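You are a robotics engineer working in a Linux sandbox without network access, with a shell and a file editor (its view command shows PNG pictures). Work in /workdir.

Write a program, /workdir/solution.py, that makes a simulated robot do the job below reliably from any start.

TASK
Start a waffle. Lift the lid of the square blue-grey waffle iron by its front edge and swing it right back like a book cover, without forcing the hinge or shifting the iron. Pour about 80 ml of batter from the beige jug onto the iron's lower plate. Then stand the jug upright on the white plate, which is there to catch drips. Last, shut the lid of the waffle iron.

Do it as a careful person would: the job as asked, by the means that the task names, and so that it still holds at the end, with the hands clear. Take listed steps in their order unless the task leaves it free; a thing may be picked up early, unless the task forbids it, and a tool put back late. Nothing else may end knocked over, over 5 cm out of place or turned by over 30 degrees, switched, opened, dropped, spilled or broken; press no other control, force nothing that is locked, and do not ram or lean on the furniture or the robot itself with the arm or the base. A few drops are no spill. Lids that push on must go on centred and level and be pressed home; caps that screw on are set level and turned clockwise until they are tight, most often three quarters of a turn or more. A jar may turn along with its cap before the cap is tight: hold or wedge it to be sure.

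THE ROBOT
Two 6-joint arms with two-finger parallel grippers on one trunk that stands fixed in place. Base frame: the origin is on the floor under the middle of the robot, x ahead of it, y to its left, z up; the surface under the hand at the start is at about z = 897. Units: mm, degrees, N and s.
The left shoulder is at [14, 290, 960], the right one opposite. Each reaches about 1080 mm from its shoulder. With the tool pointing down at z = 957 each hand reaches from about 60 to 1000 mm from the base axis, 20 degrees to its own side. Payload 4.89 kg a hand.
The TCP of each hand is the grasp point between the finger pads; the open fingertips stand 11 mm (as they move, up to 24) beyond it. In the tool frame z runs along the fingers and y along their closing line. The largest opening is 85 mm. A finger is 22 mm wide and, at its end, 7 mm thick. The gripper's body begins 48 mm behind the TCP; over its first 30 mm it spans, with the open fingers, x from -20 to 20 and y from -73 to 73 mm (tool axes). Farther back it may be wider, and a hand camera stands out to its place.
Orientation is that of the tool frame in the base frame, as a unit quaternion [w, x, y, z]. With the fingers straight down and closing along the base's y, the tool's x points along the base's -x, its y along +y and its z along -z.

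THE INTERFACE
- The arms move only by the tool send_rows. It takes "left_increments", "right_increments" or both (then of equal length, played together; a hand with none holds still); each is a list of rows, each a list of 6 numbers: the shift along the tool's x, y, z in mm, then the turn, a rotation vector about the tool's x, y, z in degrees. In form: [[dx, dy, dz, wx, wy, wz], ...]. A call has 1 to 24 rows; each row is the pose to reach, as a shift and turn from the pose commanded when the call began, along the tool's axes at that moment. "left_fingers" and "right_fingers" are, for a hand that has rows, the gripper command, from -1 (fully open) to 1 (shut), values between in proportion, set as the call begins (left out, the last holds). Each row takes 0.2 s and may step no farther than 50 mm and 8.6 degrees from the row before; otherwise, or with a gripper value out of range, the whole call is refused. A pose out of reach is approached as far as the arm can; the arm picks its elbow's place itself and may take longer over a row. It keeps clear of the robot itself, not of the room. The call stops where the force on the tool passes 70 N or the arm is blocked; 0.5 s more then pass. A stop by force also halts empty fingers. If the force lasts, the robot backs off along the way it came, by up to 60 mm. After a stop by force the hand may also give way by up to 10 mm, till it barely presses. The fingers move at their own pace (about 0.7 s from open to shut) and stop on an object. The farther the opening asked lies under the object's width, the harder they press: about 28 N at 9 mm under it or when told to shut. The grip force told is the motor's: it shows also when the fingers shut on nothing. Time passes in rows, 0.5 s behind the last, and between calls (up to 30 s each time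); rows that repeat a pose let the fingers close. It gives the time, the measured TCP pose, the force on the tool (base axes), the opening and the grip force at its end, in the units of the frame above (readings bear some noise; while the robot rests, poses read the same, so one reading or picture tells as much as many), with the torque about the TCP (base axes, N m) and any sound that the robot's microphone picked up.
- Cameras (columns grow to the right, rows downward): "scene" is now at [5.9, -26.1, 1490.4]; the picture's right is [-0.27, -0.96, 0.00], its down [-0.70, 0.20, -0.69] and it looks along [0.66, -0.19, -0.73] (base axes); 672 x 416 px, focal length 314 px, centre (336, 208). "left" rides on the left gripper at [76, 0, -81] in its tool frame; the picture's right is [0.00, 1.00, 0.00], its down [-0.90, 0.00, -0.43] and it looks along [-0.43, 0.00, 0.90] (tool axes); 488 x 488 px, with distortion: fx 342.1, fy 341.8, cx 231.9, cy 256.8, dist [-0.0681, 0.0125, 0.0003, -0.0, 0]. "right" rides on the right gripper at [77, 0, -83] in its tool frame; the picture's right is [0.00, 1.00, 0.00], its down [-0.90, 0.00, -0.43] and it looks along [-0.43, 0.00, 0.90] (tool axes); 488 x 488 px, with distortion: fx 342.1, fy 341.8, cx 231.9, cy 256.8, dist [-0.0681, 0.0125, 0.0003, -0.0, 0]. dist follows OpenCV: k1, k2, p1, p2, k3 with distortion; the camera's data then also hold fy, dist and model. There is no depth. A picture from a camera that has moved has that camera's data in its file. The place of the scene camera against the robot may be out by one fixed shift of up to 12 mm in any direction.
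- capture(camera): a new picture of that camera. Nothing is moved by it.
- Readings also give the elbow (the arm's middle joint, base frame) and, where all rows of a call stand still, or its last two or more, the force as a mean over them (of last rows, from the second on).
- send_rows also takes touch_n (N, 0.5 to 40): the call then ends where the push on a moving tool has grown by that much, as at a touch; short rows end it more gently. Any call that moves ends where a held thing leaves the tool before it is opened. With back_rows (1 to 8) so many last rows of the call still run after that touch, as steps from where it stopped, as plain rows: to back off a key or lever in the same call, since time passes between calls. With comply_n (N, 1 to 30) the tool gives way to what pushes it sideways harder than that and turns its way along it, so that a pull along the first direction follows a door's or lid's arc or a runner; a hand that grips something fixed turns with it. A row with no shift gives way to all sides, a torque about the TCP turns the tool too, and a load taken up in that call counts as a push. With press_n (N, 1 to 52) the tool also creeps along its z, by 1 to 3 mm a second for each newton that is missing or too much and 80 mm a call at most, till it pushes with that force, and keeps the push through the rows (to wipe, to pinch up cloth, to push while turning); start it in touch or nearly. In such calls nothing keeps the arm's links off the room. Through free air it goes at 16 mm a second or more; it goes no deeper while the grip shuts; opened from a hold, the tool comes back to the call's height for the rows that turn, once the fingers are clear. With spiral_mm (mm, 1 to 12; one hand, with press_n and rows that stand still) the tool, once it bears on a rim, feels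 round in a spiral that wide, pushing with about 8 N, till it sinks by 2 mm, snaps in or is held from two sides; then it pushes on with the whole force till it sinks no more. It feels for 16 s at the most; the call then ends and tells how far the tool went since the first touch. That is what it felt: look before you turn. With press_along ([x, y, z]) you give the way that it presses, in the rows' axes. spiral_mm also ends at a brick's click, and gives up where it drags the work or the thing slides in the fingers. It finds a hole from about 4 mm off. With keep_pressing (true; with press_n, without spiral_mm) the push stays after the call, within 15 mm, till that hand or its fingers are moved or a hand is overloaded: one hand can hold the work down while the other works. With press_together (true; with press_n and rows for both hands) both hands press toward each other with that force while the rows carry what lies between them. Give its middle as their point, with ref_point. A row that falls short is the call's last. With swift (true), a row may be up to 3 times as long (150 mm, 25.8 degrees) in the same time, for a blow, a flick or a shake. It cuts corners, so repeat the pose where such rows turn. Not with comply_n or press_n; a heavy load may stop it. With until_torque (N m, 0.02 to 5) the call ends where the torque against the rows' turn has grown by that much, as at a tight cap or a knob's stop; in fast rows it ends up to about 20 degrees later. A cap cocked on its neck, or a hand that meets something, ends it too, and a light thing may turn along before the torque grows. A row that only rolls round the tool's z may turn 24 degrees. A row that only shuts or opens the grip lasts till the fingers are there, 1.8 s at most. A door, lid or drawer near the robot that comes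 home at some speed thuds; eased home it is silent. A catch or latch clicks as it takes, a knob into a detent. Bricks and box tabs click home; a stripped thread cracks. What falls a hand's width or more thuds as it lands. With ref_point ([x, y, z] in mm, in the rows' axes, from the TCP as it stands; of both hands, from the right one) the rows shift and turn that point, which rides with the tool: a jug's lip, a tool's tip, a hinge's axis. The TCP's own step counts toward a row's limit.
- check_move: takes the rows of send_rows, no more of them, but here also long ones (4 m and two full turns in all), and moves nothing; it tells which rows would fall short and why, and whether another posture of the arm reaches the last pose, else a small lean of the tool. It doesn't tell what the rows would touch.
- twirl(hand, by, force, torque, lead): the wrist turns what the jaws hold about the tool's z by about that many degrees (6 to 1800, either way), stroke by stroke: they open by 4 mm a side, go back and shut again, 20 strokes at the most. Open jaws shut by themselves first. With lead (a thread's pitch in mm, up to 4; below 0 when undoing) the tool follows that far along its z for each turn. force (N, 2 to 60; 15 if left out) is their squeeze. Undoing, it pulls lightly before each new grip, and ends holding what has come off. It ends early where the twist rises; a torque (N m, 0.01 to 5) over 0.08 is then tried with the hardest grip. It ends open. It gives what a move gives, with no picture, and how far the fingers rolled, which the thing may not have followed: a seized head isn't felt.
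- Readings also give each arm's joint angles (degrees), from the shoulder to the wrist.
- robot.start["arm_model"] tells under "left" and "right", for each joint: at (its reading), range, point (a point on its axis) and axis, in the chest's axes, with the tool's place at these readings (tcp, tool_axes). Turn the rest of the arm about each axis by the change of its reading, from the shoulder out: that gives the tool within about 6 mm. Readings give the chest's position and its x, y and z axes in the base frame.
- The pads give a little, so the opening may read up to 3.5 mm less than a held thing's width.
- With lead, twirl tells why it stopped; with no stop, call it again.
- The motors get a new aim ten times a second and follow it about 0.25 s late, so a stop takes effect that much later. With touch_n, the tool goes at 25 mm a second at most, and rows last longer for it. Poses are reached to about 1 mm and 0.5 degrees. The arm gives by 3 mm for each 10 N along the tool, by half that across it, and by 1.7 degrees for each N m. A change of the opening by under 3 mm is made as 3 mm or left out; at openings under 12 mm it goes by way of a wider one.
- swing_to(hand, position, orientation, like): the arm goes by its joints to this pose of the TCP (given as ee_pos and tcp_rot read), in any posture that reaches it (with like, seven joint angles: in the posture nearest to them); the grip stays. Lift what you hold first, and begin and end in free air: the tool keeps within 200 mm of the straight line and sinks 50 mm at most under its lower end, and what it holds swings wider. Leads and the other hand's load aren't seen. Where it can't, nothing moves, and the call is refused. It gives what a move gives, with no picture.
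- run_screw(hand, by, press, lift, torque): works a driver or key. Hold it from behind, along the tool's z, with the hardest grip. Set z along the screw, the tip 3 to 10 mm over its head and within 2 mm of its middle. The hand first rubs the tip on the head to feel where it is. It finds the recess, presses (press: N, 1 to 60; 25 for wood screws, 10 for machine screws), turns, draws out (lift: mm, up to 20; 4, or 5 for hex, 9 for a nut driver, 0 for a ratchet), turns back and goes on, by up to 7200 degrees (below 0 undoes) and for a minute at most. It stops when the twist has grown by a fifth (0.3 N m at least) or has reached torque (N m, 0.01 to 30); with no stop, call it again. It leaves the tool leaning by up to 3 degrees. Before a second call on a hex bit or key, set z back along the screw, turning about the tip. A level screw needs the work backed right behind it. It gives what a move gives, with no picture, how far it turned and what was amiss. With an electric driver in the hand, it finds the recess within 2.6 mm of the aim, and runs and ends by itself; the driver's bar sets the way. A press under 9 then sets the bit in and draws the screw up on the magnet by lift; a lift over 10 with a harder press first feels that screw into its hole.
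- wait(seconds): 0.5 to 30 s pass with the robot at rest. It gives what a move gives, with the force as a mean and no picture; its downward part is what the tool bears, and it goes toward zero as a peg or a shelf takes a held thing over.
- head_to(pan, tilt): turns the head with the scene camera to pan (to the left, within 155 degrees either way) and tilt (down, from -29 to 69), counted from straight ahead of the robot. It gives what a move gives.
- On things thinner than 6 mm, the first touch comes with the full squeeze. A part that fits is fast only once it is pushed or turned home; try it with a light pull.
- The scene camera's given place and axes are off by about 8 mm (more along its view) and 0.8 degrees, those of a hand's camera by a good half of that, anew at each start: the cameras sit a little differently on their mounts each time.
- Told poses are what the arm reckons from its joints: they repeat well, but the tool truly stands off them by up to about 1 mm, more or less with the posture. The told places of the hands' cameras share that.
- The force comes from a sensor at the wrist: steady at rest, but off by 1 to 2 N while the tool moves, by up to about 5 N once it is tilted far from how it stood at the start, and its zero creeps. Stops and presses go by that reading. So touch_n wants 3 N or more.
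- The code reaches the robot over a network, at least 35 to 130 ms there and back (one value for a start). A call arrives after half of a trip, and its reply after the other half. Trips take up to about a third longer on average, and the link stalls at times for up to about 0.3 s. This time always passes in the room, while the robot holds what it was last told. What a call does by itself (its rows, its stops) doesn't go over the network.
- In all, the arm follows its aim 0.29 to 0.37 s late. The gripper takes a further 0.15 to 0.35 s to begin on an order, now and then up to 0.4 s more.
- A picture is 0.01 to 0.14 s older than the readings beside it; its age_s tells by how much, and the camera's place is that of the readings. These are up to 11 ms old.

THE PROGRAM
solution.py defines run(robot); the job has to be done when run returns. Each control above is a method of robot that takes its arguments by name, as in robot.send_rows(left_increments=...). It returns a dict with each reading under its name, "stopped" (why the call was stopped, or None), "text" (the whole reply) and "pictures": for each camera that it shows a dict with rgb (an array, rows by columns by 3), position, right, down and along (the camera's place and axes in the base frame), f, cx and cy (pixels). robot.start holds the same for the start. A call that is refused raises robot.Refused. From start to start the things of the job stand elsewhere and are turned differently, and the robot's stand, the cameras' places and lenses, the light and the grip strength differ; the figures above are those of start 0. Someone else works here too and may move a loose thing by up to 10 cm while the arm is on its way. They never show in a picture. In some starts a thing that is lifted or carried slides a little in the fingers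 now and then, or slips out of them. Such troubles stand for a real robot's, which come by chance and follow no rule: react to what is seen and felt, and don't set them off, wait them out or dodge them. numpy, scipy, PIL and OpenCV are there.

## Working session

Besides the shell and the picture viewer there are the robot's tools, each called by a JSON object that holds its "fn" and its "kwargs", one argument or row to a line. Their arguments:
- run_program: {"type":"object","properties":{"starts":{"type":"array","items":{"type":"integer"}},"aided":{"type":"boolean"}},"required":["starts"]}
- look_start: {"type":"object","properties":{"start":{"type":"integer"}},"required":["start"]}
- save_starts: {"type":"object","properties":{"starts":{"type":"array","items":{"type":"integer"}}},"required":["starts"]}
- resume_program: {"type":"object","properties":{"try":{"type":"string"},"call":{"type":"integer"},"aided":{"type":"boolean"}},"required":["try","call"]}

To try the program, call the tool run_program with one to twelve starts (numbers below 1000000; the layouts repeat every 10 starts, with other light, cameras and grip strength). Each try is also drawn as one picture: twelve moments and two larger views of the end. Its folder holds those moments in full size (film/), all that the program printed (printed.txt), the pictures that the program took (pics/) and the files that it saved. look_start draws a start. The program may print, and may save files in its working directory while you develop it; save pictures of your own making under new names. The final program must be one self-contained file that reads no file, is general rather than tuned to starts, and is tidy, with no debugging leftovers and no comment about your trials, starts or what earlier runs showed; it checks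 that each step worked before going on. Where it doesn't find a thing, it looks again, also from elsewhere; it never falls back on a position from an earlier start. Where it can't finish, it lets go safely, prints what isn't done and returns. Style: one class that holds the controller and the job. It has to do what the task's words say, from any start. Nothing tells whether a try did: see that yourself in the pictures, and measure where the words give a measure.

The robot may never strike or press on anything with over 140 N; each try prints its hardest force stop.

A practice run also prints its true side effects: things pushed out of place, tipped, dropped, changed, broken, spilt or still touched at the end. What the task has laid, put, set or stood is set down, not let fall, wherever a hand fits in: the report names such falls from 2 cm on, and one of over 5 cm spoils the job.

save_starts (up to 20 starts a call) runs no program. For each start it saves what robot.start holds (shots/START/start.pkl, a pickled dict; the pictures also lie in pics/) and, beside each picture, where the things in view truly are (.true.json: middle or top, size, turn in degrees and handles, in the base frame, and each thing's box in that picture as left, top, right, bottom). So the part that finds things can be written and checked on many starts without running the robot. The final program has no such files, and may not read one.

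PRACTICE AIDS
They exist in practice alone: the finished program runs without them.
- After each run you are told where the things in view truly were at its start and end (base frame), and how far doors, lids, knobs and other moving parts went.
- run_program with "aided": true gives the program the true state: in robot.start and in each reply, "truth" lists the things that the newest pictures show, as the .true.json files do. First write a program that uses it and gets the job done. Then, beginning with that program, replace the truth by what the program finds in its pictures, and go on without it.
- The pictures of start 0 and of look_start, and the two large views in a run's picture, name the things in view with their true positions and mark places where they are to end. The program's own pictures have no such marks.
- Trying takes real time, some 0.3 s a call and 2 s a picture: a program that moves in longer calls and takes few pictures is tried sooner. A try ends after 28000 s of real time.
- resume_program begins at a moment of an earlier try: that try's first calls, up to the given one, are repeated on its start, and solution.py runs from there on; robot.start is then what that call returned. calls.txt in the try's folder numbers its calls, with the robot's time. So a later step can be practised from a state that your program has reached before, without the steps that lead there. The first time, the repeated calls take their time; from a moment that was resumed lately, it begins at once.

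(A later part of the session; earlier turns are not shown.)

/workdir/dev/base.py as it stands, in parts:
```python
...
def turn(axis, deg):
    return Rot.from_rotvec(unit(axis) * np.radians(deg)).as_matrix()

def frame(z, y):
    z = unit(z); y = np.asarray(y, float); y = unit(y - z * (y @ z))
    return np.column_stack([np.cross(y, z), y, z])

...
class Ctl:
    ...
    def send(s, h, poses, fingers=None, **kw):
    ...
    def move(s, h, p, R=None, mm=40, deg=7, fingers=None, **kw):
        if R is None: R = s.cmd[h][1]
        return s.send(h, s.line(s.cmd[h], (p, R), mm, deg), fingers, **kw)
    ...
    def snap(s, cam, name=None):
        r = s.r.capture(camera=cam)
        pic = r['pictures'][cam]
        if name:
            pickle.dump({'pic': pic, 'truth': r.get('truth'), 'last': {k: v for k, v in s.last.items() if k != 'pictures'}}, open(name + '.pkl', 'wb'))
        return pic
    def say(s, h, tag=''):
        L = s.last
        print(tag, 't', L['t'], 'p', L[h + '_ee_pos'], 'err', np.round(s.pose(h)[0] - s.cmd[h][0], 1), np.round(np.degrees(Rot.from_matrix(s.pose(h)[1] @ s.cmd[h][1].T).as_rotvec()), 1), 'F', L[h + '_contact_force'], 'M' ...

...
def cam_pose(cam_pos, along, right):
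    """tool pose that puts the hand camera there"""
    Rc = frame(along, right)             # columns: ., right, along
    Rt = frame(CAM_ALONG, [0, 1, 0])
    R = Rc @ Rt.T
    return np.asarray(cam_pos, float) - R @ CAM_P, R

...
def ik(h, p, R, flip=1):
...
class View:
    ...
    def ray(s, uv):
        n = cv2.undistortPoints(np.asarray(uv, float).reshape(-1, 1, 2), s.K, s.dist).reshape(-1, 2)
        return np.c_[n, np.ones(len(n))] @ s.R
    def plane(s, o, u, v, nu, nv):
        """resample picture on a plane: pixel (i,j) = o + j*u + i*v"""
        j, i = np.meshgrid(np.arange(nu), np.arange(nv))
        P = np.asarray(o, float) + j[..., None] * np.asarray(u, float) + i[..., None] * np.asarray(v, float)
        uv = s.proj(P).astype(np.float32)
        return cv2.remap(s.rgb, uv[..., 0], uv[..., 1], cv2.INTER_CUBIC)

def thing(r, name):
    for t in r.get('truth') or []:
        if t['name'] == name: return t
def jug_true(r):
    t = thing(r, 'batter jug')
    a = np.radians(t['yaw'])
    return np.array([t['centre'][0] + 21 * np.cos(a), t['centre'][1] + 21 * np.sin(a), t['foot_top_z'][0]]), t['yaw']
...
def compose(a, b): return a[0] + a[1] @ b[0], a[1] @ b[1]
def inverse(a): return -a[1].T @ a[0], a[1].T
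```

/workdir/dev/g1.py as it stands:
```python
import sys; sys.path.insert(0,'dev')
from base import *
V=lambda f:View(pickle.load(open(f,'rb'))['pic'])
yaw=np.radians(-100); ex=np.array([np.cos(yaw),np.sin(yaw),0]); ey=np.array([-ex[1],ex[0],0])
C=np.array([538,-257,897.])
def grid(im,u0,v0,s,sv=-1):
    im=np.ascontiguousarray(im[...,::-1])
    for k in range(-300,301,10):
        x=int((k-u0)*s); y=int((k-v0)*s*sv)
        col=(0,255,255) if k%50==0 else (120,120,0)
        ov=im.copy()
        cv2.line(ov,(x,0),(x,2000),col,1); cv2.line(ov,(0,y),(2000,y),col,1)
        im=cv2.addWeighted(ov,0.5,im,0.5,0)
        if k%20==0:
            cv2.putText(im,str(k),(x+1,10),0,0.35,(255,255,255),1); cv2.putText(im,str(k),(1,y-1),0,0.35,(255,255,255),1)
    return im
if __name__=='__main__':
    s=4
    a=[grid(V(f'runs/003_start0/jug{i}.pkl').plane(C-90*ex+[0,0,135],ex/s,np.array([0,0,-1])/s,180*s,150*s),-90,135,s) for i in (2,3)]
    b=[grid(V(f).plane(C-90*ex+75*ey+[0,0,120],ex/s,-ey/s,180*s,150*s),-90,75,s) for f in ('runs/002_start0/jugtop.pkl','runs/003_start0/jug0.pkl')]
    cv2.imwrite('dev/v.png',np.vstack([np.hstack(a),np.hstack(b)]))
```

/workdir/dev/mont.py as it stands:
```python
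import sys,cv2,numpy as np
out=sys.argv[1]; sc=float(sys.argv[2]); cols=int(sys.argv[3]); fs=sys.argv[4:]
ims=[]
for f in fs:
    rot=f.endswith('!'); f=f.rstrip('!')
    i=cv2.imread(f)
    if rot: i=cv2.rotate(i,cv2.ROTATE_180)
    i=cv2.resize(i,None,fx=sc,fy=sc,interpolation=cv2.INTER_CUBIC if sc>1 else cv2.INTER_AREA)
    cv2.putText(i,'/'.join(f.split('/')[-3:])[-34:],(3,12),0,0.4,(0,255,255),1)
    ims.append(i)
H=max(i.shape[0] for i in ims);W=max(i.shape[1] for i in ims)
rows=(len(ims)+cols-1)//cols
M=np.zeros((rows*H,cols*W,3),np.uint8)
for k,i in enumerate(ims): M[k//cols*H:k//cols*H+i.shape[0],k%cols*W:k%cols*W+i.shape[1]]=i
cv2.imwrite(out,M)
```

{"fn": "resume_program", "kwargs": {
  "try": "004_start0",
  "call": 51,
  "aided": true
}}

```text
start 0: the program ran to its end; ended at 168 s after 53 calls; force stops 0; side effects: none; picture: runs/005_start0/film.png
truly, at the start (base frame, mm): waffle iron lid middle [716.0, 50.0, 979.0], turned to -0.0 degrees (shut 0.0, open 100.0); batter jug middle [538.0, -257.0, 957.0], turned -100.0 degrees; waffle iron middle [711.0, 50.0, 929.0], turned -90.0 degrees; side plate middle [490.0, 150.0, 908.0], turned 90.0 degrees; citrus press ram middle [720.0, -280.0, 1161.0], slid to -0.0 (shut 0.0, open 70.0)
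truly, at the end (base frame, mm): waffle iron lid middle [850.0, 50.0, 1068.0], turned to 100.0 degrees (shut 0.0, open 100.0); batter jug middle [536.0, -252.0, 957.0], turned -100.0 degrees; waffle iron middle [711.0, 51.0, 929.0], turned -90.0 degrees; side plate middle [490.0, 150.0, 908.0], turned 90.0 degrees; waffle iron switch middle [591.0, -17.0, 915.0], turned to -25.0 degrees (shut -25.0, open 25.0); citrus press middle [740.0, -280.0, 1069.0], turned -90.0 degrees; citrus press ram middle [720.0, -280.0, 1161.0], slid to -0.0 (shut 0.0, open 70.0); tableware top drawer middle [621.0, 75.0, 737.0], slid to 0.0 (shut 0.0, open 440.0); waffle iron cord middle [932.0, -88.0, 939.0]; waffle iron plug middle [984.0, -120.0, 1090.0], turned -90.0 degrees; citrus press lever middle [790.0, -339.0, 1319.0], turned to -0.0 degrees (shut 0.0, open 90.0)
truly, parts that move: waffle iron lid turns from 0 (shut) to 100 (open) degrees: -0 at the start, -0 to 100 on the way, 100 at the end; citrus press ram slides from 0 (shut) to 70 (open) mm: -0 at the start, -0 to -0 on the way, -0 at the end; waffle iron switch turns from -25 (shut) to 25 (open) degrees: -25 at the start, -25 to -25 on the way, -25 at the end; sandwich press switch turns from -7 (shut) to 7 (open) degrees: -7 at the start, -7 to -7 on the way, -7 at the end; tableware top drawer slides from 0 (shut) to 440 (open) mm: 0 at the start, 0 to 0 on the way, 0 at the end; sandwich press lid turns from 0 (shut) to 100 (open) degrees: -0 at the start, -0 to -0 on the way, -0 at the end; citrus press lever turns from 0 (shut) to 90 (open) degrees: -0 at the start, -0 to -0 on the way, -0 at the end; cereal cupboard drawer slides from 0 (shut) to 440 (open) mm: 0 at the start, 0 to 0 on the way, 0 at the end
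.5] M [0.02, -0.02, 0.06] w 12.0 gf 28.0 q [27.0, 35.5, 0.0, 91.2, 149.1, 38.7, 117.9]
lift [535.0, -260.0, 970.0] -100.0 13 [895.0, 1045.0] {}
held 123.5 [-0.54, -0.7, -2.56] [0.02, -0.03, 0.08] 12.0 27.6
held [535.0, -261.0, 970.0] -100.0 13 [895.0, 1045.0] {}
held 126.0 [-0.51, -0.65, -2.4] [0.04, -0.03, 0.05] 12.0 27.7
held [535.0, -261.0, 970.0] -100.0 13 [895.0, 1045.0] {}
held 128.6 [-0.47, -0.66, -2.35] [-0.02, -0.04, 0.08] 12.0 27.8
held [535.0, -261.0, 970.0] -100.0 13 [895.0, 1045.0] {}
held 131.1 [-0.48, -0.64, -2.31] [-0.03, -0.01, 0.07] 12.0 27.7
held [535.0, -261.0, 970.0] -100.0 13 [895.0, 1045.0] {}
down t 132.9 p [547.9, -190.4, 946.1] err [-0.4  1.6 -1.4] [0.1 0.1 0.1] F [-0.3, 0.5, -1.2] M [-0.15, 0.02, 0.11] w 12.0 gf 27.4 q [26.9, 37.6, 0.0, 91.9, 151.8, 38.5, 117.8]
down [537.0, -256.0, 958.0] -100.0 1 [897.0, 1018.0] {}
rel [536.0, -256.0, 957.0] -100.0 0 [897.0, 1017.0] {}
 t 137.4 p [557.0, -131.0, 1027.6] err [-0.8  1.3 -1.4] [0.6 0.2 0.1] F [-0.7, -0.6, -0.8] M [-0.18, 0.02, 0.08] w 38.7 gf 0.1 q [20.8, 27.9, 0.0, 95.5, 141.0, 32.1, 110.8]
empty 143.5 [-0.34, -0.22, 0.45] [-0.05, 0.06, 0.03] 38.5 0.1
empty 146.0 [-0.31, -0.21, 0.51] [-0.08, 0.06, 0.05] 38.5 0.0
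empty 148.6 [-0.3, -0.19, 0.56] [-0.02, 0.04, 0.07] 38.5 0.1
shut t 150.1 p [546.4, -190.8, 991.8] err [-0.9  1.2 -2.2] [0.2 0.3 0.2] F [0.2, -0.4, -0.1] M [-0.08, 0.15, 0.05] w 11.7 gf 27.1 q [26.1, 35.2, 0.0, 92.0, 152.7, 33.8, 120.2]
shut [536.0, -256.0, 957.0] -99.0 0 [897.0, 1017.0] {}
lift t 152.0 p [546.2, -191.1, 1016.6] err [-1.1  0.9 -2.4] [ 0.4 -0.1  0.1] F [-0.6, -0.5, -4.4] M [0.27, -0.04, 0.08] w 11.7 gf 27.7 q [26.1, 33.1, 0.0, 91.0, 149.6, 34.1, 119.9]
lift [537.0, -247.0, 970.0] -100.0 13 [895.0, 1045.0] {}
held 154.5 [-0.51, -0.75, -4.28] [0.19, 0.0, 0.04] 11.7 28.1
held [537.0, -246.0, 970.0] -100.0 13 [895.0, 1045.0] {}
held 157.1 [-0.6, -0.82, -4.22] [0.23, -0.02, 0.06] 11.7 27.5
held [537.0, -246.0, 970.0] -100.0 13 [895.0, 1045.0] {}
held 159.6 [-0.63, -0.83, -4.22] [0.17, -0.02, 0.1] 11.7 27.6
held [537.0, -246.0, 970.0] -100.0 13 [895.0, 1045.0] {}
held 162.2 [-0.65, -0.81, -4.18] [0.26, 0.0, 0.02] 11.7 27.4
held [537.0, -246.0, 970.0] -100.0 13 [895.0, 1045.0] {}
down t 163.9 p [547.0, -190.1, 995.3] err [-0.3  1.9  0.8] [-0.9  0.   0.2] F [0.3, 1.8, 3.7] M [-0.19, 0.05, 0.13] w 11.7 gf 27.5 q [25.8, 35.2, 0.0, 92.3, 153.8, 33.0, 120.4]
down [536.0, -254.0, 959.0] -100.0 2 [896.0, 1022.0] {}
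rel [536.0, -252.0, 957.0] -100.0 0 [897.0, 1017.0] {}
```

```bash
cd /workdir; head -32 runs/005_start0/printed.txt | cut -c1-190;  d=runs/005_start0/pics; ls $d | grep png | tr '\n' ' '; python3 dev/mont.py dev/v.png 0.7 3 $(ls $d/*left.png | tail -9)
```

```text
 t 75.0 p [559.5, -130.0, 995.3] err [-0.7  1.3 -1.7] [ 0.  -0.3  0.1] F [-0.2, 0.1, 0.7] M [-0.04, 0.03, 0.06] w 38.0 gf 0.1 q [20.6, 30.6, 0.0, 97.1, 145.5, 31.8, 110.5]
empty 81.2 [-0.28, 0.08, 0.78] [-0.08, 0.05, 0.06] 38.0 0.0
empty 83.7 [-0.26, 0.06, 0.79] [-0.03, 0.05, 0.06] 38.0 0.0
empty 86.2 [-0.31, 0.08, 0.74] [-0.05, 0.05, 0.05] 38.0 0.1
shut t 87.8 p [548.9, -189.2, 960.0] err [-0.7  1.8 -2. ] [ 0.2 -0.   0.1] F [-0.9, 0.6, 1.0] M [0.04, 0.07, 0.0] w 11.7 gf 27.9 q [25.9, 37.9, 0.0, 92.9, 156.1, 33.8, 119.6]
shut [537.0, -257.0, 957.0] -100.0 0 [897.0, 1017.0] {}
lift t 89.6 p [548.6, -190.2, 985.1] err [-1.   0.8 -1.9] [ 0.4 -0.1  0.1] F [-0.4, -0.8, -4.2] M [0.41, -0.05, 0.02] w 11.7 gf 28.1 q [26.0, 35.8, 0.0, 92.0, 153.0, 34.0, 119.6]
lift [537.0, -258.0, 976.0] -100.0 6 [909.0, 1043.0] {}
held 92.1 [-0.81, -0.64, -4.17] [0.23, -0.06, 0.09] 11.7 28.2
held [537.0, -258.0, 969.0] -100.0 12 [895.0, 1043.0] {}
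held 94.6 [-0.85, -0.73, -3.72] [0.25, -0.06, 0.09] 11.7 27.3
held [537.0, -258.0, 969.0] -100.0 12 [895.0, 1043.0] {}
held 97.2 [-0.81, -0.74, -3.66] [0.22, -0.05, 0.09] 11.7 28.0
held [537.0, -258.0, 969.0] -100.0 12 [895.0, 1043.0] {}
held 99.7 [-0.85, -0.77, -3.64] [0.23, -0.07, 0.1] 11.7 28.5
held [537.0, -258.0, 969.0] -100.0 12 [895.0, 1043.0] {}
down t 101.5 p [549.0, -188.6, 962.6] err [-0.6  2.4  0.1] [-0.8  0.1  0.2] F [1.5, 1.6, 2.6] M [-0.22, 0.13, 0.05] w 11.7 gf 27.4 q [25.6, 38.0, 0.0, 93.2, 157.2, 32.9, 120.2]
down [537.0, -257.0, 958.0] -100.0 1 [897.0, 1020.0] {}
rel [537.0, -256.0, 957.0] -100.0 0 [897.0, 1017.0] {}
 t 106.4 p [557.4, -134.4, 985.5] err [-0.8  1.1 -1.7] [ 0.2  0.1 -0. ] F [-0.5, -0.2, 0.8] M [0.01, -0.01, 0.07] w 38.0 gf 0.0 q [22.0, 30.3, 0.0, 95.6, 142.3, 36.9, 110.3]
empty 112.5 [-0.03, 0.27, 0.83] [-0.03, 0.03, 0.05] 38.0 0.0
empty 115.1 [-0.03, 0.26, 0.82] [-0.01, 0.03, 0.03] 38.0 0.1
empty 117.6 [-0.05, 0.25, 0.83] [-0.03, 0.04, 0.04] 38.0 0.0
shut t 119.1 p [547.7, -190.4, 945.0] err [-0.6  1.6 -2. ] [0.2 0.  0. ] F [0.2, 0.4, 1.2] M [-0.03, 0.03, 0.05] w 12.0 gf 27.8 q [26.9, 37.6, 0.0, 92.0, 152.1, 38.6, 117.9]
shut [537.0, -256.0, 957.0] -99.0 0 [897.0, 1017.0] {}
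lift t 120.9 p [547.4, -191.0, 969.7] err [-0.9  1.  -2.3] [ 0.3 -0.   0. ] F [-0.7, -1.3, -2.5] M [0.02, -0.02, 0.06] w 12.0 gf 28.0 q [27.0, 35.5, 0.0, 91.2, 149.1, 38.7, 117.9]
lift [535.0, -260.0, 970.0] -100.0 13 [895.0, 1045.0] {}
held 123.5 [-0.54, -0.7, -2.56] [0.02, -0.03, 0.08] 12.0 27.6
held [535.0, -261.0, 970.0] -100.0 13 [895.0, 1045.0] {}
held 126.0 [-0.51, -0.65, -2.4] [0.04, -0.03, 0.05] 12.0 27.7
held [535.0, -261.0, 970.0] -100.0 13 [895.0, 1045.0] {}
held 128.6 [-0.47, -0.66, -2.35] [-0.02, -0.04, 0.08] 12.0 27.8
063_scene.png 068_left.png 076_left.png 084_left.png 090_left.png 098_left.png 105_left.png 111_left.png 119_left.png 126_left.png 
```

View /workdir/dev/v.png

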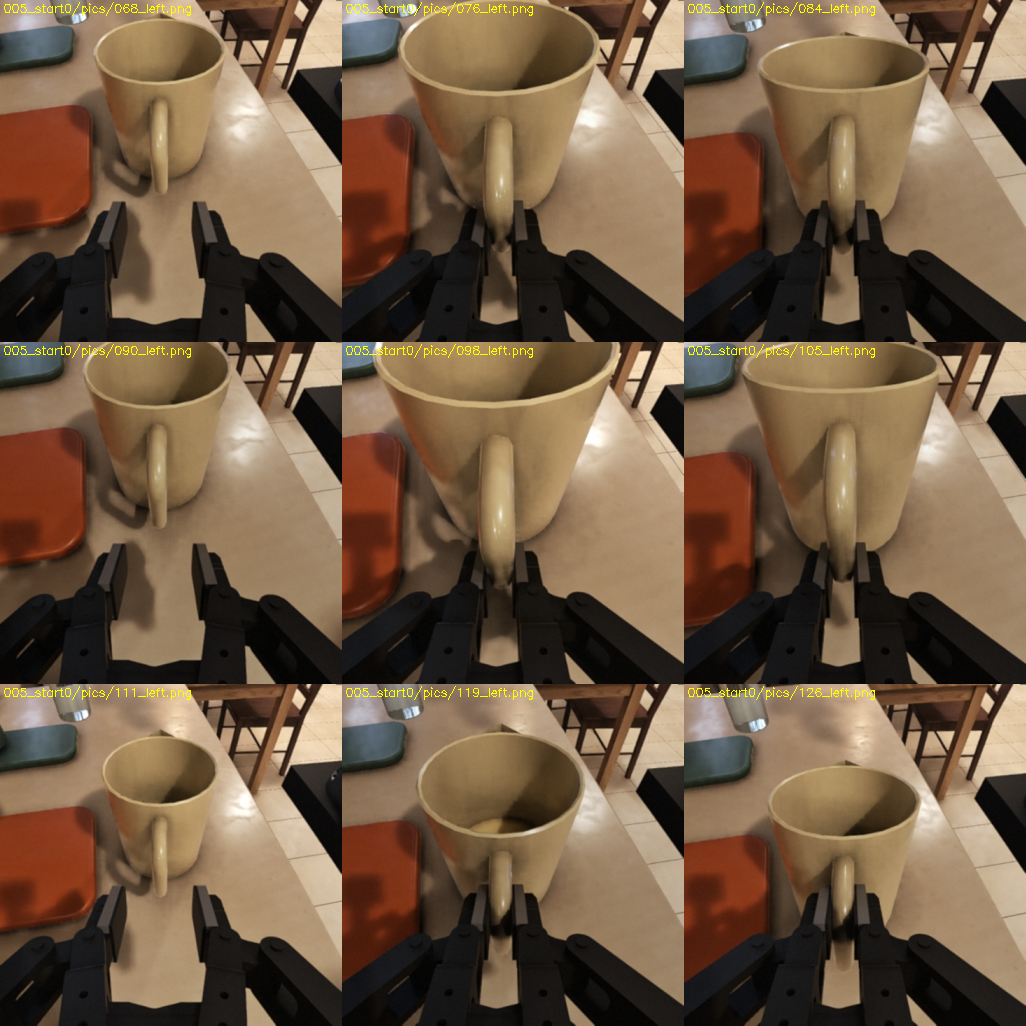

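```bash
cd /workdir; cat >> dev/base.py <<'E'
def loop_grasp(side, psi, alpha, up, z=74, back=2):
    p, a = np.radians(psi), np.radians(alpha)
    zz = np.array([np.cos(a) * np.sin(p), side * np.cos(a) * np.cos(p), -np.sin(a)])
    R = frame(zz, up * np.cross(zz, [0, 0, 1]))
    return np.array([-88, 0, z], float) - back * zz, R
E
cat > dev/k2.py <<'E'
import sys; sys.path.insert(0,'dev')
from base import *
np.set_printoptions(precision=0,suppress=True,linewidth=150)
J=(np.array([534.4,-277.7,897]),turn([0,0,1],-100))
for h in ('left','right'):
 for al in (25,40):
  for up in (1,-1):
    G=loop_grasp(1,20,al,up)
    T=compose(J,G)
    print(h,al,up,T[1][:,0].round(2).tolist(),ik(h,*T,1))
    for az in (-110,-80,-50):
        out=[]
        for th in (0,35,70):
            R=turn([0,0,1],az)@turn([0,1,0],th)
            lip=np.array([715,50,1100-th])-15*turn([0,0,1],az)[:,0]
            T=compose((lip-R@[52,0,120],R),G)
            out+=[ik(h,*T,1)]
        print('      ',az,*out)
E
python3 dev/k2.py
```

```text
left 25 1 [0.37, -0.21, 0.91] [  46.   40.  100.  204.  104. -173.]
       -110 [ -6.  26. 107. 189.  50. 157.] [  2.  18. 104. 180.  74. 130.] [ 15.  19. 101. 184. 103. 107.]
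       -80 [  6.  18. 122. 204.  87. 178.] [ 15.  13. 112. 181. 110. 154.] [ 27.  21.  97. 167. 138. 133.]
       -50 [  27.   19.  119.  193.  131. -156.] [  30.   14.  105.  149.  143. -165.] [  34.   24.   78.   97.  154. -163.]
left 25 -1 [-0.37, 0.21, -0.91] [ 46.  40. 100. 204. 104.   7.]
       -110 [ -6.  26. 107. 189.  50. -23.] [  2.  18. 104. 180.  74. -50.] [ 15.  19. 101. 184. 103. -73.]
       -80 [  6.  18. 122. 204.  87.  -2.] [ 15.  13. 112. 181. 110. -26.] [ 27.  21.  97. 167. 138. -47.]
       -50 [ 27.  19. 119. 193. 131.  24.] [ 30.  14. 105. 149. 143.  15.] [ 34.  24.  78.  97. 154.  17.]
left 40 1 [0.56, -0.32, 0.77] [  45.   34.   97.  180.  101. -170.]
       -110 [ -3.  21. 102. 164.  58. 149.] [  7.  17.  98. 162.  89. 132.] [ 21.  23.  94. 174. 122. 113.]
       -80 [  6.  12. 116. 178.  87. 178.] [ 17.  13. 102. 155. 118. 162.] [ 29.  24.  87. 137. 148. 153.]
       -50 [  24.   11.  115.  167.  122. -148.] [  28.   14.   93.  118.  137. -151.] [  32.   34.   56.   60.  147. -142.]
left 40 -1 [-0.56, 0.32, -0.77] [ 45.  34.  97. 180. 101.  10.]
       -110 [ -3.  21. 102. 164.  58. -31.] [  7.  17.  98. 162.  89. -48.] [ 21.  23.  94. 174. 122. -67.]
       -80 [  6.  12. 116. 178.  87.  -2.] [ 17.  13. 102. 155. 118. -18.] [ 29.  24.  87. 137. 148. -27.]
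       -50 [ 24.  11. 115. 167. 122.  32.] [ 28.  14.  93. 118. 137.  29.] [ 32.  34.  56.  60. 147.  38.]
right 25 1 [0.37, -0.21, 0.91] [  31.   24.  127.  197.  143. -142.]
       -110 None [ 44.  62.  25. 121. 141. -92.] [ 40.  44.  60. 161. 126. -80.]
       -80 [  48.   52.   59.  159.  140. -146.] [  44.   42.   67.  162.  119. -121.] [ 35.  32.  81. 178.  95. -99.]
       -50 [  43.   36.   92.  190.  111. -170.] [  37.   27.   92.  177.   88. -142.] [  25.   25.   92.  177.   59. -118.]
right 25 -1 [-0.37, 0.21, -0.91] [ 31.  24. 127. 197. 143.  38.]
       -110 None [ 44.  62.  25. 121. 141.  88.] [ 40.  44.  60. 161. 126. 100.]
       -80 [ 48.  52.  59. 159. 140.  34.] [ 44.  42.  67. 162. 119.  59.] [ 35.  32.  81. 178.  95.  81.]
       -50 [ 43.  36.  92. 190. 111.  10.] [ 37.  27.  92. 177.  88.  38.] [ 25.  25.  92. 177.  59.  62.]
right 40 1 [0.56, -0.32, 0.77] [  28.   14.  126.  172.  130. -135.]
       -110 None [ 41.  55.  33. 124. 124. -95.] [ 36.  39.  68. 168. 108. -84.]
       -80 [  46.   48.   55.  137.  129. -136.] [  40.   38.   66.  150.  103. -121.] [  29.   31.   82.  174.   75. -102.]
       -50 [  42.   31.   87.  166.  107. -165.] [  33.   25.   86.  157.   76. -146.] [  20.   27.   86.  161.   44. -127.]
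right 40 -1 [-0.56, 0.32, -0.77] [ 28.  14. 126. 172. 130.  45.]
       -110 None [ 41.  55.  33. 124. 124.  85.] [ 36.  39.  68. 168. 108.  96.]
       -80 [ 46.  48.  55. 137. 129.  44.] [ 40.  38.  66. 150. 103.  59.] [ 29.  31.  82. 174.  75.  78.]
       -50 [ 42.  31.  87. 166. 107.  15.] [ 33.  25.  86. 157.  76.  34.] [ 20.  27.  86. 161.  44.  53.]
```

```bash
cd /workdir; cat > dev/e5.py <<'E'
def run(robot):
    c = Ctl(robot)
    h = 'left'
    def tr(tag):
        t = thing(c.last, 'batter jug'); print(tag, t['centre'], t['yaw'], t['tilt'], t['foot_top_z'], {k: v for k, v in t.items() if k not in ('centre', 'yaw', 'tilt', 'foot_top_z', 'size', 'name', 'box')})
    def weigh(tag, s=2):
        c.last = robot.wait(seconds=s); print(tag, c.last['t'], c.last[h + '_mean force'], c.last[h + '_moment'], c.last[h + '_grip_width'], c.last[h + '_gripper_force'])
    p, yaw = jug_true(c.last)
    G = loop_grasp(1, 20, 35, -1)
    T = compose((p, turn([0, 0, 1], yaw)), G)
    pre = T[0] - 60 * T[1][:, 2]
    c.move('right', [250, -480, 1300])
    c.move(h, pre + [0, 0, 150], T[1], fingers=0.3)
    c.move(h, pre, T[1]); c.say(h)
    c.snap(h, 'pre')
    c.move(h, T[0], T[1], mm=10, touch_n=5); c.say(h); tr('at')
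    c.snap(h, 'at')
    weigh('empty')
    c.move(h, T[0], T[1], fingers=1); c.say(h, 'shut'); tr('shut')
    c.snap(h, 'shut')
    c.move(h, T[0] + [0, 0, 25], T[1], mm=5); c.say(h, 'lift'); tr('lift')
    for k in range(4): weigh('held', 3); tr('held')
    c.snap(h, 'held')
    c.snap('scene', 'heldscene')
E
cat dev/base.py dev/e5.py > solution.py
```

```text
(no output)
```

{"fn": "resume_program", "kwargs": {
  "try": "004_start0",
  "call": 51,
  "aided": true
}}

```text
start 0: the program ran to its end; ended at 97 s after 16 calls; force stops 0; side effects: batter jug is still touched; picture: runs/006_start0/film.png
truly, at the start (base frame, mm): waffle iron lid middle [716.0, 50.0, 979.0], turned to -0.0 degrees (shut 0.0, open 100.0); batter jug middle [538.0, -257.0, 957.0], turned -100.0 degrees; waffle iron middle [711.0, 50.0, 929.0], turned -90.0 degrees; side plate middle [490.0, 150.0, 908.0], turned 90.0 degrees; citrus press ram middle [720.0, -280.0, 1161.0], slid to -0.0 (shut 0.0, open 70.0)
truly, at the end (base frame, mm): waffle iron lid middle [850.0, 50.0, 1068.0], turned to 100.0 degrees (shut 0.0, open 100.0); batter jug middle [538.0, -253.0, 976.0], turned -102.0 degrees; waffle iron middle [711.0, 51.0, 929.0], turned -90.0 degrees; side plate middle [490.0, 150.0, 908.0], turned 90.0 degrees; waffle iron switch middle [591.0, -17.0, 915.0], turned to -25.0 degrees (shut -25.0, open 25.0); citrus press middle [740.0, -280.0, 1069.0], turned -90.0 degrees; citrus press ram middle [720.0, -280.0, 1161.0], slid to -0.0 (shut 0.0, open 70.0); tableware top drawer middle [621.0, 75.0, 737.0], slid to 0.0 (shut 0.0, open 440.0); waffle iron cord middle [932.0, -88.0, 939.0]; citrus press lever middle [790.0, -339.0, 1319.0],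 turned to -0.0 degrees (shut 0.0, open 90.0); waffle iron plug middle [984.0, -120.0, 1090.0], turned -90.0 degrees
truly, parts that move: waffle iron lid turns from 0 (shut) to 100 (open) degrees: -0 at the start, -0 to 100 on the way, 100 at the end; citrus press ram slides from 0 (shut) to 70 (open) mm: -0 at the start, -0 to -0 on the way, -0 at the end; waffle iron switch turns from -25 (shut) to 25 (open) degrees: -25 at the start, -25 to -25 on the way, -25 at the end; citrus press lever turns from 0 (shut) to 90 (open) degrees: -0 at the start, -0 to -0 on the way, -0 at the end; tableware top drawer slides from 0 (shut) to 440 (open) mm: 0 at the start, 0 to 0 on the way, 0 at the end; cereal cupboard drawer slides from 0 (shut) to 440 (open) mm: 0 at the start, 0 to 0 on the way, 0 at the end
 t 74.2 p [504.9, -164.6, 1004.9] err [-0.8  1.  -1.7] [ 0.3 -0.2 -0.1] F [1.2, 0.2, -1.7] M [-0.26, -0.04, -0.1] w 29.9 gf 0.0 q [46.8, 28.0, 0.0, 105.9, 187.7, 103.8, 9.5]
 t 77.4 p [547.8, -188.5, 970.3] err [-0.4  1.7 -1.8] [ 0.4 -0.1 -0.1] F [0.6, 0.7, -0.8] M [-0.26, 0.0, -0.12] w 29.9 gf 0.1 q [45.3, 35.7, 0.0, 99.2, 188.8, 102.6, 8.6]
at [538.0, -257.0, 957.0] -100.0 0 [897.0, 1017.0] {}
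empty 80.0 [0.78, 0.08, -0.7] [-0.24, -0.01, -0.08] 29.9 0.1
shut t 81.3 p [547.2, -189.0, 971.2] err [-1.   1.2 -0.9] [-0.7  0.4 -0.1] F [-0.9, -1.8, 0.1] M [-0.9, 0.21, -0.18] w 13.5 gf 27.9 q [45.1, 35.5, 0.0, 99.4, 189.1, 101.7, 9.4]
shut [538.0, -254.0, 958.0] -101.0 0 [897.0, 1018.0] {}
lift t 83.2 p [547.5, -188.9, 995.1] err [-0.7  1.3 -2. ] [ 0.3  0.2 -0.1] F [1.5, 0.2, -6.9] M [0.06, -0.13, -0.14] w 11.7 gf 27.5 q [45.3, 33.3, 0.0, 98.4, 185.4, 102.5, 8.8]
lift [538.0, -253.0, 977.0] -102.0 6 [908.0, 1045.0] {}
held 86.8 [0.74, 0.29, -6.92] [0.06, -0.2, -0.09] 11.7 27.6
held [538.0, -253.0, 976.0] -102.0 6 [908.0, 1044.0] {}
held 90.3 [0.67, 0.32, -6.95] [0.05, -0.22, -0.1] 11.7 27.6
held [538.0, -253.0, 976.0] -102.0 6 [908.0, 1044.0] {}
held 93.9 [0.62, 0.31, -6.95] [0.05, -0.21, -0.11] 12.0 27.5
held [538.0, -253.0, 976.0] -102.0 6 [908.0, 1044.0] {}
held 97.4 [0.61, 0.31, -6.95] [0.08, -0.16, -0.1] 12.0 28.6
held [538.0, -253.0, 976.0] -102.0 6 [908.0, 1044.0] {}
```

```bash
cd /workdir; d=$(ls -d runs/* | tail -1); python3 dev/mont.py dev/v.png 0.8 3 $(ls $d/pics/*left.png | tail -4 | sed 's/$/!/') $(ls $d/pics/*scene.png | tail -1); tail -1 $d/calls.txt
```

```text
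67 97.5 s capture
```

View /workdir/dev/v.png

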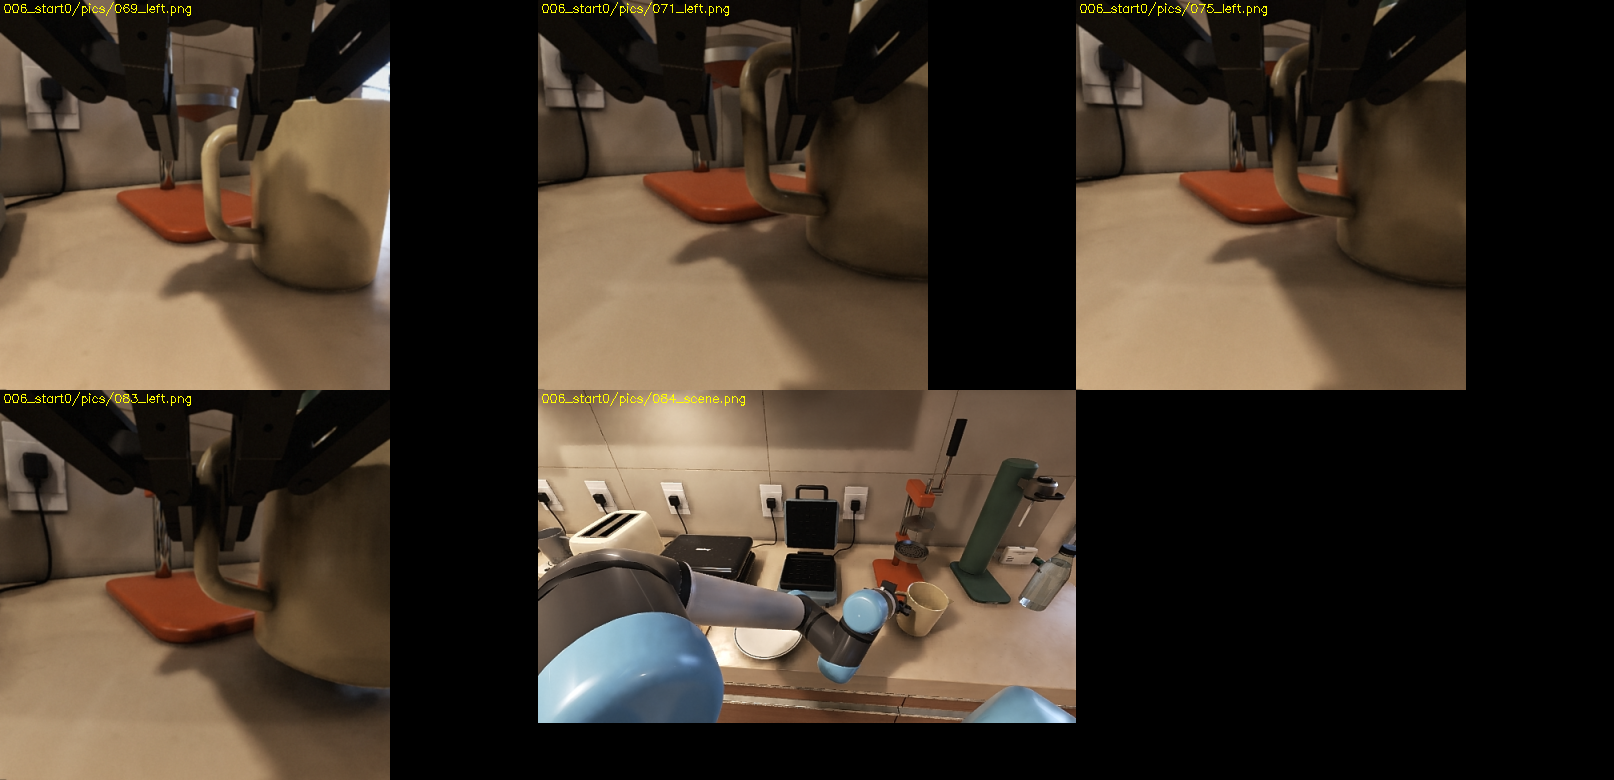

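```bash
cd /workdir; cat > dev/e6.py <<'E'
def run(robot):
    c = Ctl(robot)
    h = 'left'
    def weigh(tag, s=2):
        c.last = robot.wait(seconds=s); t = thing(c.last, 'batter jug')
        print(tag, c.last['t'], c.last[h + '_mean force'], c.last[h + '_moment'], c.last[h + '_grip_width'], t and (t['centre'], t['yaw'], t['tilt']))
    Rj = turn([0, 0, 1], -102) @ turn([0, 1, 0], 6)
    J = (np.array([538, -253, 976.]) - Rj @ [-21, 0, 60], Rj)
    G = compose(inverse(J), c.cmd[h])
    az = -90
    def at(th):
        R = turn([0, 0, 1], az) @ turn([0, 1, 0], th)
        t = np.radians(max(th, 1))
        z = 961 + 15 + min(120 * np.cos(t), 75 / np.tan(t))
        lip = np.array([715, 50 + 15, z])
        return compose((lip - R @ [52, 0, 120], R), G)
    c.move(h, c.cmd[h][0] + [0, 0, 70], mm=12)
    c.move(h, *at(0), mm=15, deg=3)
    cp = np.array([560, -150, 1230.]); a = np.array([715, 50, 1000]) - cp
    p, R = cam_pose(cp, a, np.cross([0, 0, 1], a))
    print(ik('right', p, R))
    c.move('right', [400, -250, 1250], R); c.move('right', p, R)
    c.snap('right', 'p0')
    weigh(0)
    cur = 0
    for th in (20, 40, 48, 51, 54, 56, 58, 60, 62, 64, 66):
        n = int(np.ceil((th - cur) / 1.5))
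        c.send(h, [at(x) for x in np.linspace(cur, th, n + 1)[1:]]); cur = th
        weigh(th, 1); c.snap('right', f'p{th}'); weigh(th, 1);  weigh(th, 2)
    c.send(h, [at(x) for x in np.arange(cur, 39, -2)]); weigh(40); c.snap('right', 'q40')
    c.send(h, [at(x) for x in np.arange(40, -1, -2)]); weigh(0); c.snap('right', 'q0')
    print(thing(c.last, 'batter jug'), thing(c.last, 'waffle iron'), [t['name'] for t in c.last['truth']])
E
cat dev/base.py dev/e6.py > solution.py
```

```text
(no output)
```

{"fn": "resume_program", "kwargs": {
  "try": "006_start0",
  "call": 67,
  "aided": true
}}

```text
start 0: the program ran to its end; ended at 211 s after 68 calls; force stops 0; side effects: batter jug is still touched; picture: runs/007_start0/film.png
truly, at the start (base frame, mm): waffle iron lid middle [716.0, 50.0, 979.0], turned to -0.0 degrees (shut 0.0, open 100.0); batter jug middle [538.0, -257.0, 957.0], turned -100.0 degrees; waffle iron middle [711.0, 50.0, 929.0], turned -90.0 degrees; side plate middle [490.0, 150.0, 908.0], turned 90.0 degrees; citrus press ram middle [720.0, -280.0, 1161.0], slid to -0.0 (shut 0.0, open 70.0)
truly, at the end (base frame, mm): waffle iron lid middle [850.0, 50.0, 1068.0], turned to 100.0 degrees (shut 0.0, open 100.0); batter jug middle [715.0, 138.0, 1036.0], turned -90.0 degrees; waffle iron middle [711.0, 51.0, 929.0], turned -90.0 degrees; side plate middle [490.0, 150.0, 908.0], turned 90.0 degrees; sandwich press switch middle [609.0, 310.0, 925.0], turned to -7.0 degrees (shut -7.0, open 7.0); sandwich press lid middle [723.0, 420.0, 990.0], turned to -0.0 degrees (shut 0.0, open 100.0); citrus press ram middle [720.0, -280.0, 1161.0], slid to -0.0 (shut 0.0, open 70.0); sandwich press middle [746.0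, 420.0, 931.0], turned -90.0 degrees; sandwich press cord middle [946.0, 261.0, 940.0]; sandwich press plug middle [984.0, 220.0, 1090.0], turned -90.0 degrees; waffle iron switch middle [591.0, -17.0, 915.0], turned to -25.0 degrees (shut -25.0, open 25.0); citrus press middle [740.0, -280.0, 1069.0], turned -90.0 degrees; citrus press lever middle [790.0, -339.0, 1319.0], turned to -0.0 degrees (shut 0.0, open 90.0); sandwich middle [477.0, 419.0, 931.0], turned -90.0 degrees; sandwich board middle [480.0, 419.0, 903.0], turned -90.0 degrees; tableware top drawer middle [621.0, 75.0, 737.0], slid to 0.0 (shut 0.0, open 440.0)
truly, parts that move: waffle iron lid turns from 0 (shut) to 100 (open) degrees: -0 at the start, -0 to 100 on the way, 100 at the end; citrus press ram slides from 0 (shut) to 70 (open) mm: -0 at the start, -0 to -0 on the way, -0 at the end; waffle iron switch turns from -25 (shut) to 25 (open) degrees: -25 at the start, -25 to -25 on the way, -25 at the end; citrus press lever turns from 0 (shut) to 90 (open) degrees: -0 at the start, -0 to -0 on the way, -0 at the end; tableware top drawer slides from 0 (shut) to 440 (open) mm: 0 at the start, 0 to 0 on the way, 0 at the end; cereal cupboard drawer slides from 0 (shut) to 440 (open) mm: 0 at the start, 0 to 0 on the way, 0 at the end; sandwich press lid turns from 0 (shut) to 100 (open) degrees: -0 at the start, -0 to -0 on the way, -0 at the end; sandwich press switch turns from -7 (shut) to 7 (open) degrees: -7 at the start, -7 to -7 on the way, -7 at the end
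.0, 1056.0], -90.0, 53)
54 155.9 [1.15, 0.53, -6.21] [0.03, 0.02, -0.07] 11.7 ([715.0, 157.0, 1056.0], -90.0, 53)
56 158.6 [1.57, 0.84, -5.9] [0.04, 0.05, -0.02] 11.7 ([715.0, 156.0, 1055.0], -91.0, 55)
56 160.2 [1.59, 0.86, -5.95] [0.0, 0.03, -0.09] 11.7 ([715.0, 156.0, 1055.0], -91.0, 55)
56 162.7 [1.56, 0.9, -5.89] [0.0, 0.05, -0.08] 11.7 ([715.0, 156.0, 1055.0], -91.0, 55)
58 165.4 [1.4, 0.6, -5.82] [0.03, 0.05, -0.02] 11.7 ([715.0, 156.0, 1054.0], -90.0, 57)
58 167.0 [1.41, 0.62, -5.8] [0.05, 0.05, 0.01] 11.7 ([715.0, 156.0, 1054.0], -90.0, 57)
58 169.6 [1.41, 0.61, -5.83] [-0.01, 0.09, -0.04] 11.7 ([715.0, 156.0, 1054.0], -90.0, 57)
60 172.2 [1.51, 0.55, -6.61] [0.04, 0.04, 0.02] 11.7 ([715.0, 154.0, 1053.0], -91.0, 59)
60 173.8 [1.53, 0.48, -6.57] [0.05, -0.02, 0.0] 11.7 ([715.0, 154.0, 1053.0], -91.0, 59)
60 176.4 [1.5, 0.5, -6.54] [0.05, 0.02, 0.01] 11.7 ([715.0, 154.0, 1053.0], -91.0, 59)
62 179.2 [1.37, 0.98, -6.27] [0.0, -0.03, -0.06] 11.7 ([715.0, 153.0, 1053.0], -90.0, 61)
62 180.8 [1.43, 1.0, -6.19] [-0.01, -0.01, -0.06] 11.7 ([715.0, 153.0, 1053.0], -90.0, 61)
62 183.3 [1.37, 0.98, -6.13] [0.01, -0.01, -0.02] 11.7 ([715.0, 153.0, 1053.0], -90.0, 61)
64 186.0 [1.21, 0.55, -6.35] [0.03, -0.03, -0.02] 11.7 ([714.0, 151.0, 1053.0], -90.0, 63)
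64 187.6 [1.19, 0.6, -6.28] [-0.01, -0.03, -0.08] 11.7 ([714.0, 151.0, 1053.0], -90.0, 63)
64 190.1 [1.14, 0.64, -6.23] [0.03, -0.02, -0.02] 11.7 ([714.0, 151.0, 1053.0], -90.0, 63)
66 192.8 [0.74, 1.39, -6.09] [-0.04, -0.08, -0.12] 11.7 ([714.0, 150.0, 1053.0], -90.0, 65)
66 194.4 [0.76, 1.4, -6.02] [-0.02, -0.12, -0.14] 11.7 ([714.0, 150.0, 1053.0], -90.0, 65)
66 196.9 [0.76, 1.41, -5.98] [-0.01, -0.12, -0.11] 11.7 ([714.0, 150.0, 1053.0], -90.0, 65)
40 203.0 [1.0, 0.27, -5.05] [0.1, -0.01, -0.01] 11.7 ([715.0, 160.0, 1067.0], -90.0, 39)
0 210.5 [0.73, 0.55, -5.19] [0.1, 0.0, -0.09] 11.7 ([715.0, 138.0, 1036.0], -90.0, 2)
{'name': 'batter jug', 'centre': [715.0, 138.0, 1036.0], 'size': [146.0, 104.0, 120.0], 'yaw': -90.0, 'tilt': 2, 'foot_top_z': [973.0, 1098.0]} {'name': 'waffle iron', 'centre': [711.0, 51.0, 929.0], 'size': [200.0, 226.0, 64.0], 'yaw': -90.0, 'tilt': 0, 'foot_top_z': [897.0, 961.0]} ['waffle iron lid', 'batter jug', 'waffle iron', 'side plate', 'sandwich press switch', 'sandwich press lid', 'citrus press ram', 'sandwich press', 'sandwich press cord', 'sandwich press plug', 'waffle iron switch', 'citrus press', 'citrus press lever', 'sandwich', 'sandwich board', 'tableware top drawer']
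```

```bash
cd /workdir; d=$(ls -d runs/* | tail -1); python3 dev/mont.py dev/v.png 0.62 5 $(ls $d/pics/*right.png | tail -14 | sed 's/$/!/'); tail -1 $d/calls.txt
```

```text
135 210.6 s capture
```

View /workdir/dev/v.png

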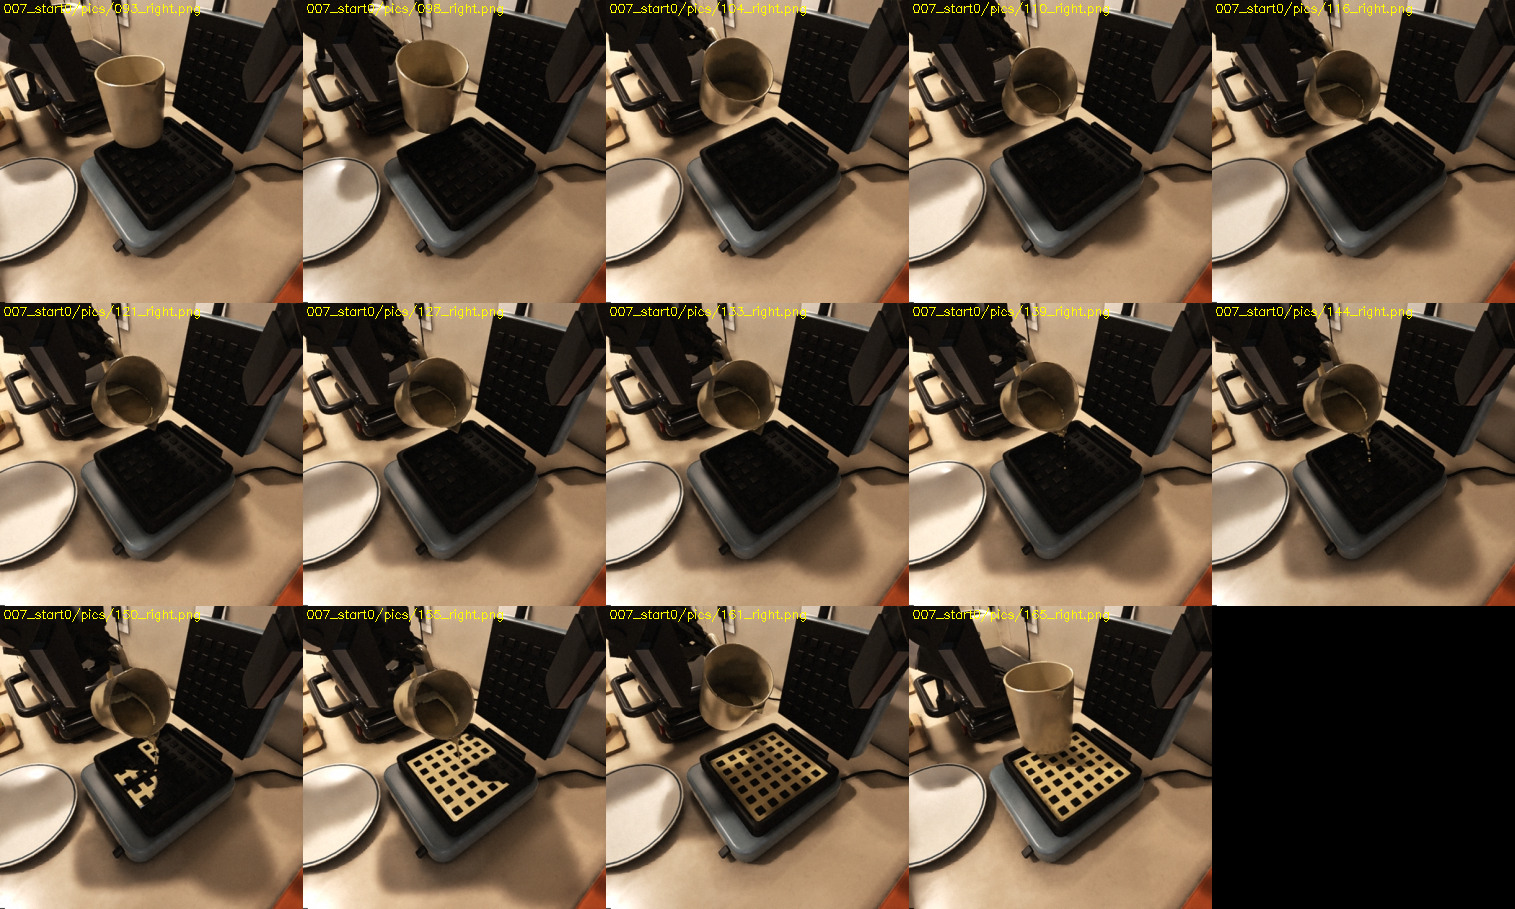

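```bash
cd /workdir; cat > dev/g3.py <<'E'
import sys; sys.path.insert(0,'dev')
from g1 import *
s=2.3
C=np.array([716,51,0.])
a=[grid(V('runs/007_start0/q40.pkl').plane(C+[-140,-130,z],np.array([1,0,0])/s,np.array([0,1,0])/s,int(280*s),int(260*s)),-140,-130,s,1) for z in (957,)]
a[0]=(255*(a[0]/255.)**0.6).astype(np.uint8)
C=np.array([490,150,0.])
a+=[grid(V('runs/002_start0/irontop.pkl').plane(C+[-140,-130,z],np.array([1,0,0])/s,np.array([0,1,0])/s,int(280*s),int(260*s)),-140,-130,s,1) for z in (918,)]
cv2.imwrite('dev/v.png',np.hstack(a))
v=V('runs/002_start0/head0.pkl'); print(v.pos)
for uv in ((378,226),(372,220),(300,226),(432,225)):
    r=v.ray([uv])[0]; print(uv,[np.round(v.pos+r*(x-v.pos[0])/r[0]) for x in (680,750,1005)])
v=V('runs/002_start0/jugtop.pkl'); r=v.ray([(244,101)])[0]; print('edge',v.pos+r*(897-v.pos[2])/r[2])
E
python3 dev/g3.py; grep -n "sound\|thud" runs/00*/printed.txt | head
```

```text
[ 2.6500e+01 -2.0000e-01  1.5801e+03]
(378, 226) [array([ 680.,  -89., 1543.]), array([ 750.,  -98., 1539.]), array([1005., -133., 1525.])]
(372, 220) [array([ 680.,  -76., 1556.]), array([ 750.,  -84., 1553.]), array([1005., -114., 1544.])]
(300, 226) [array([ 680.,   74., 1543.]), array([ 750.,   82., 1539.]), array([1005.,  111., 1525.])]
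(432, 225) [array([ 680., -201., 1545.]), array([ 750., -223., 1542.]), array([1005., -301., 1528.])]
edge [ 375.96634132 -252.92176956  897.        ]
```

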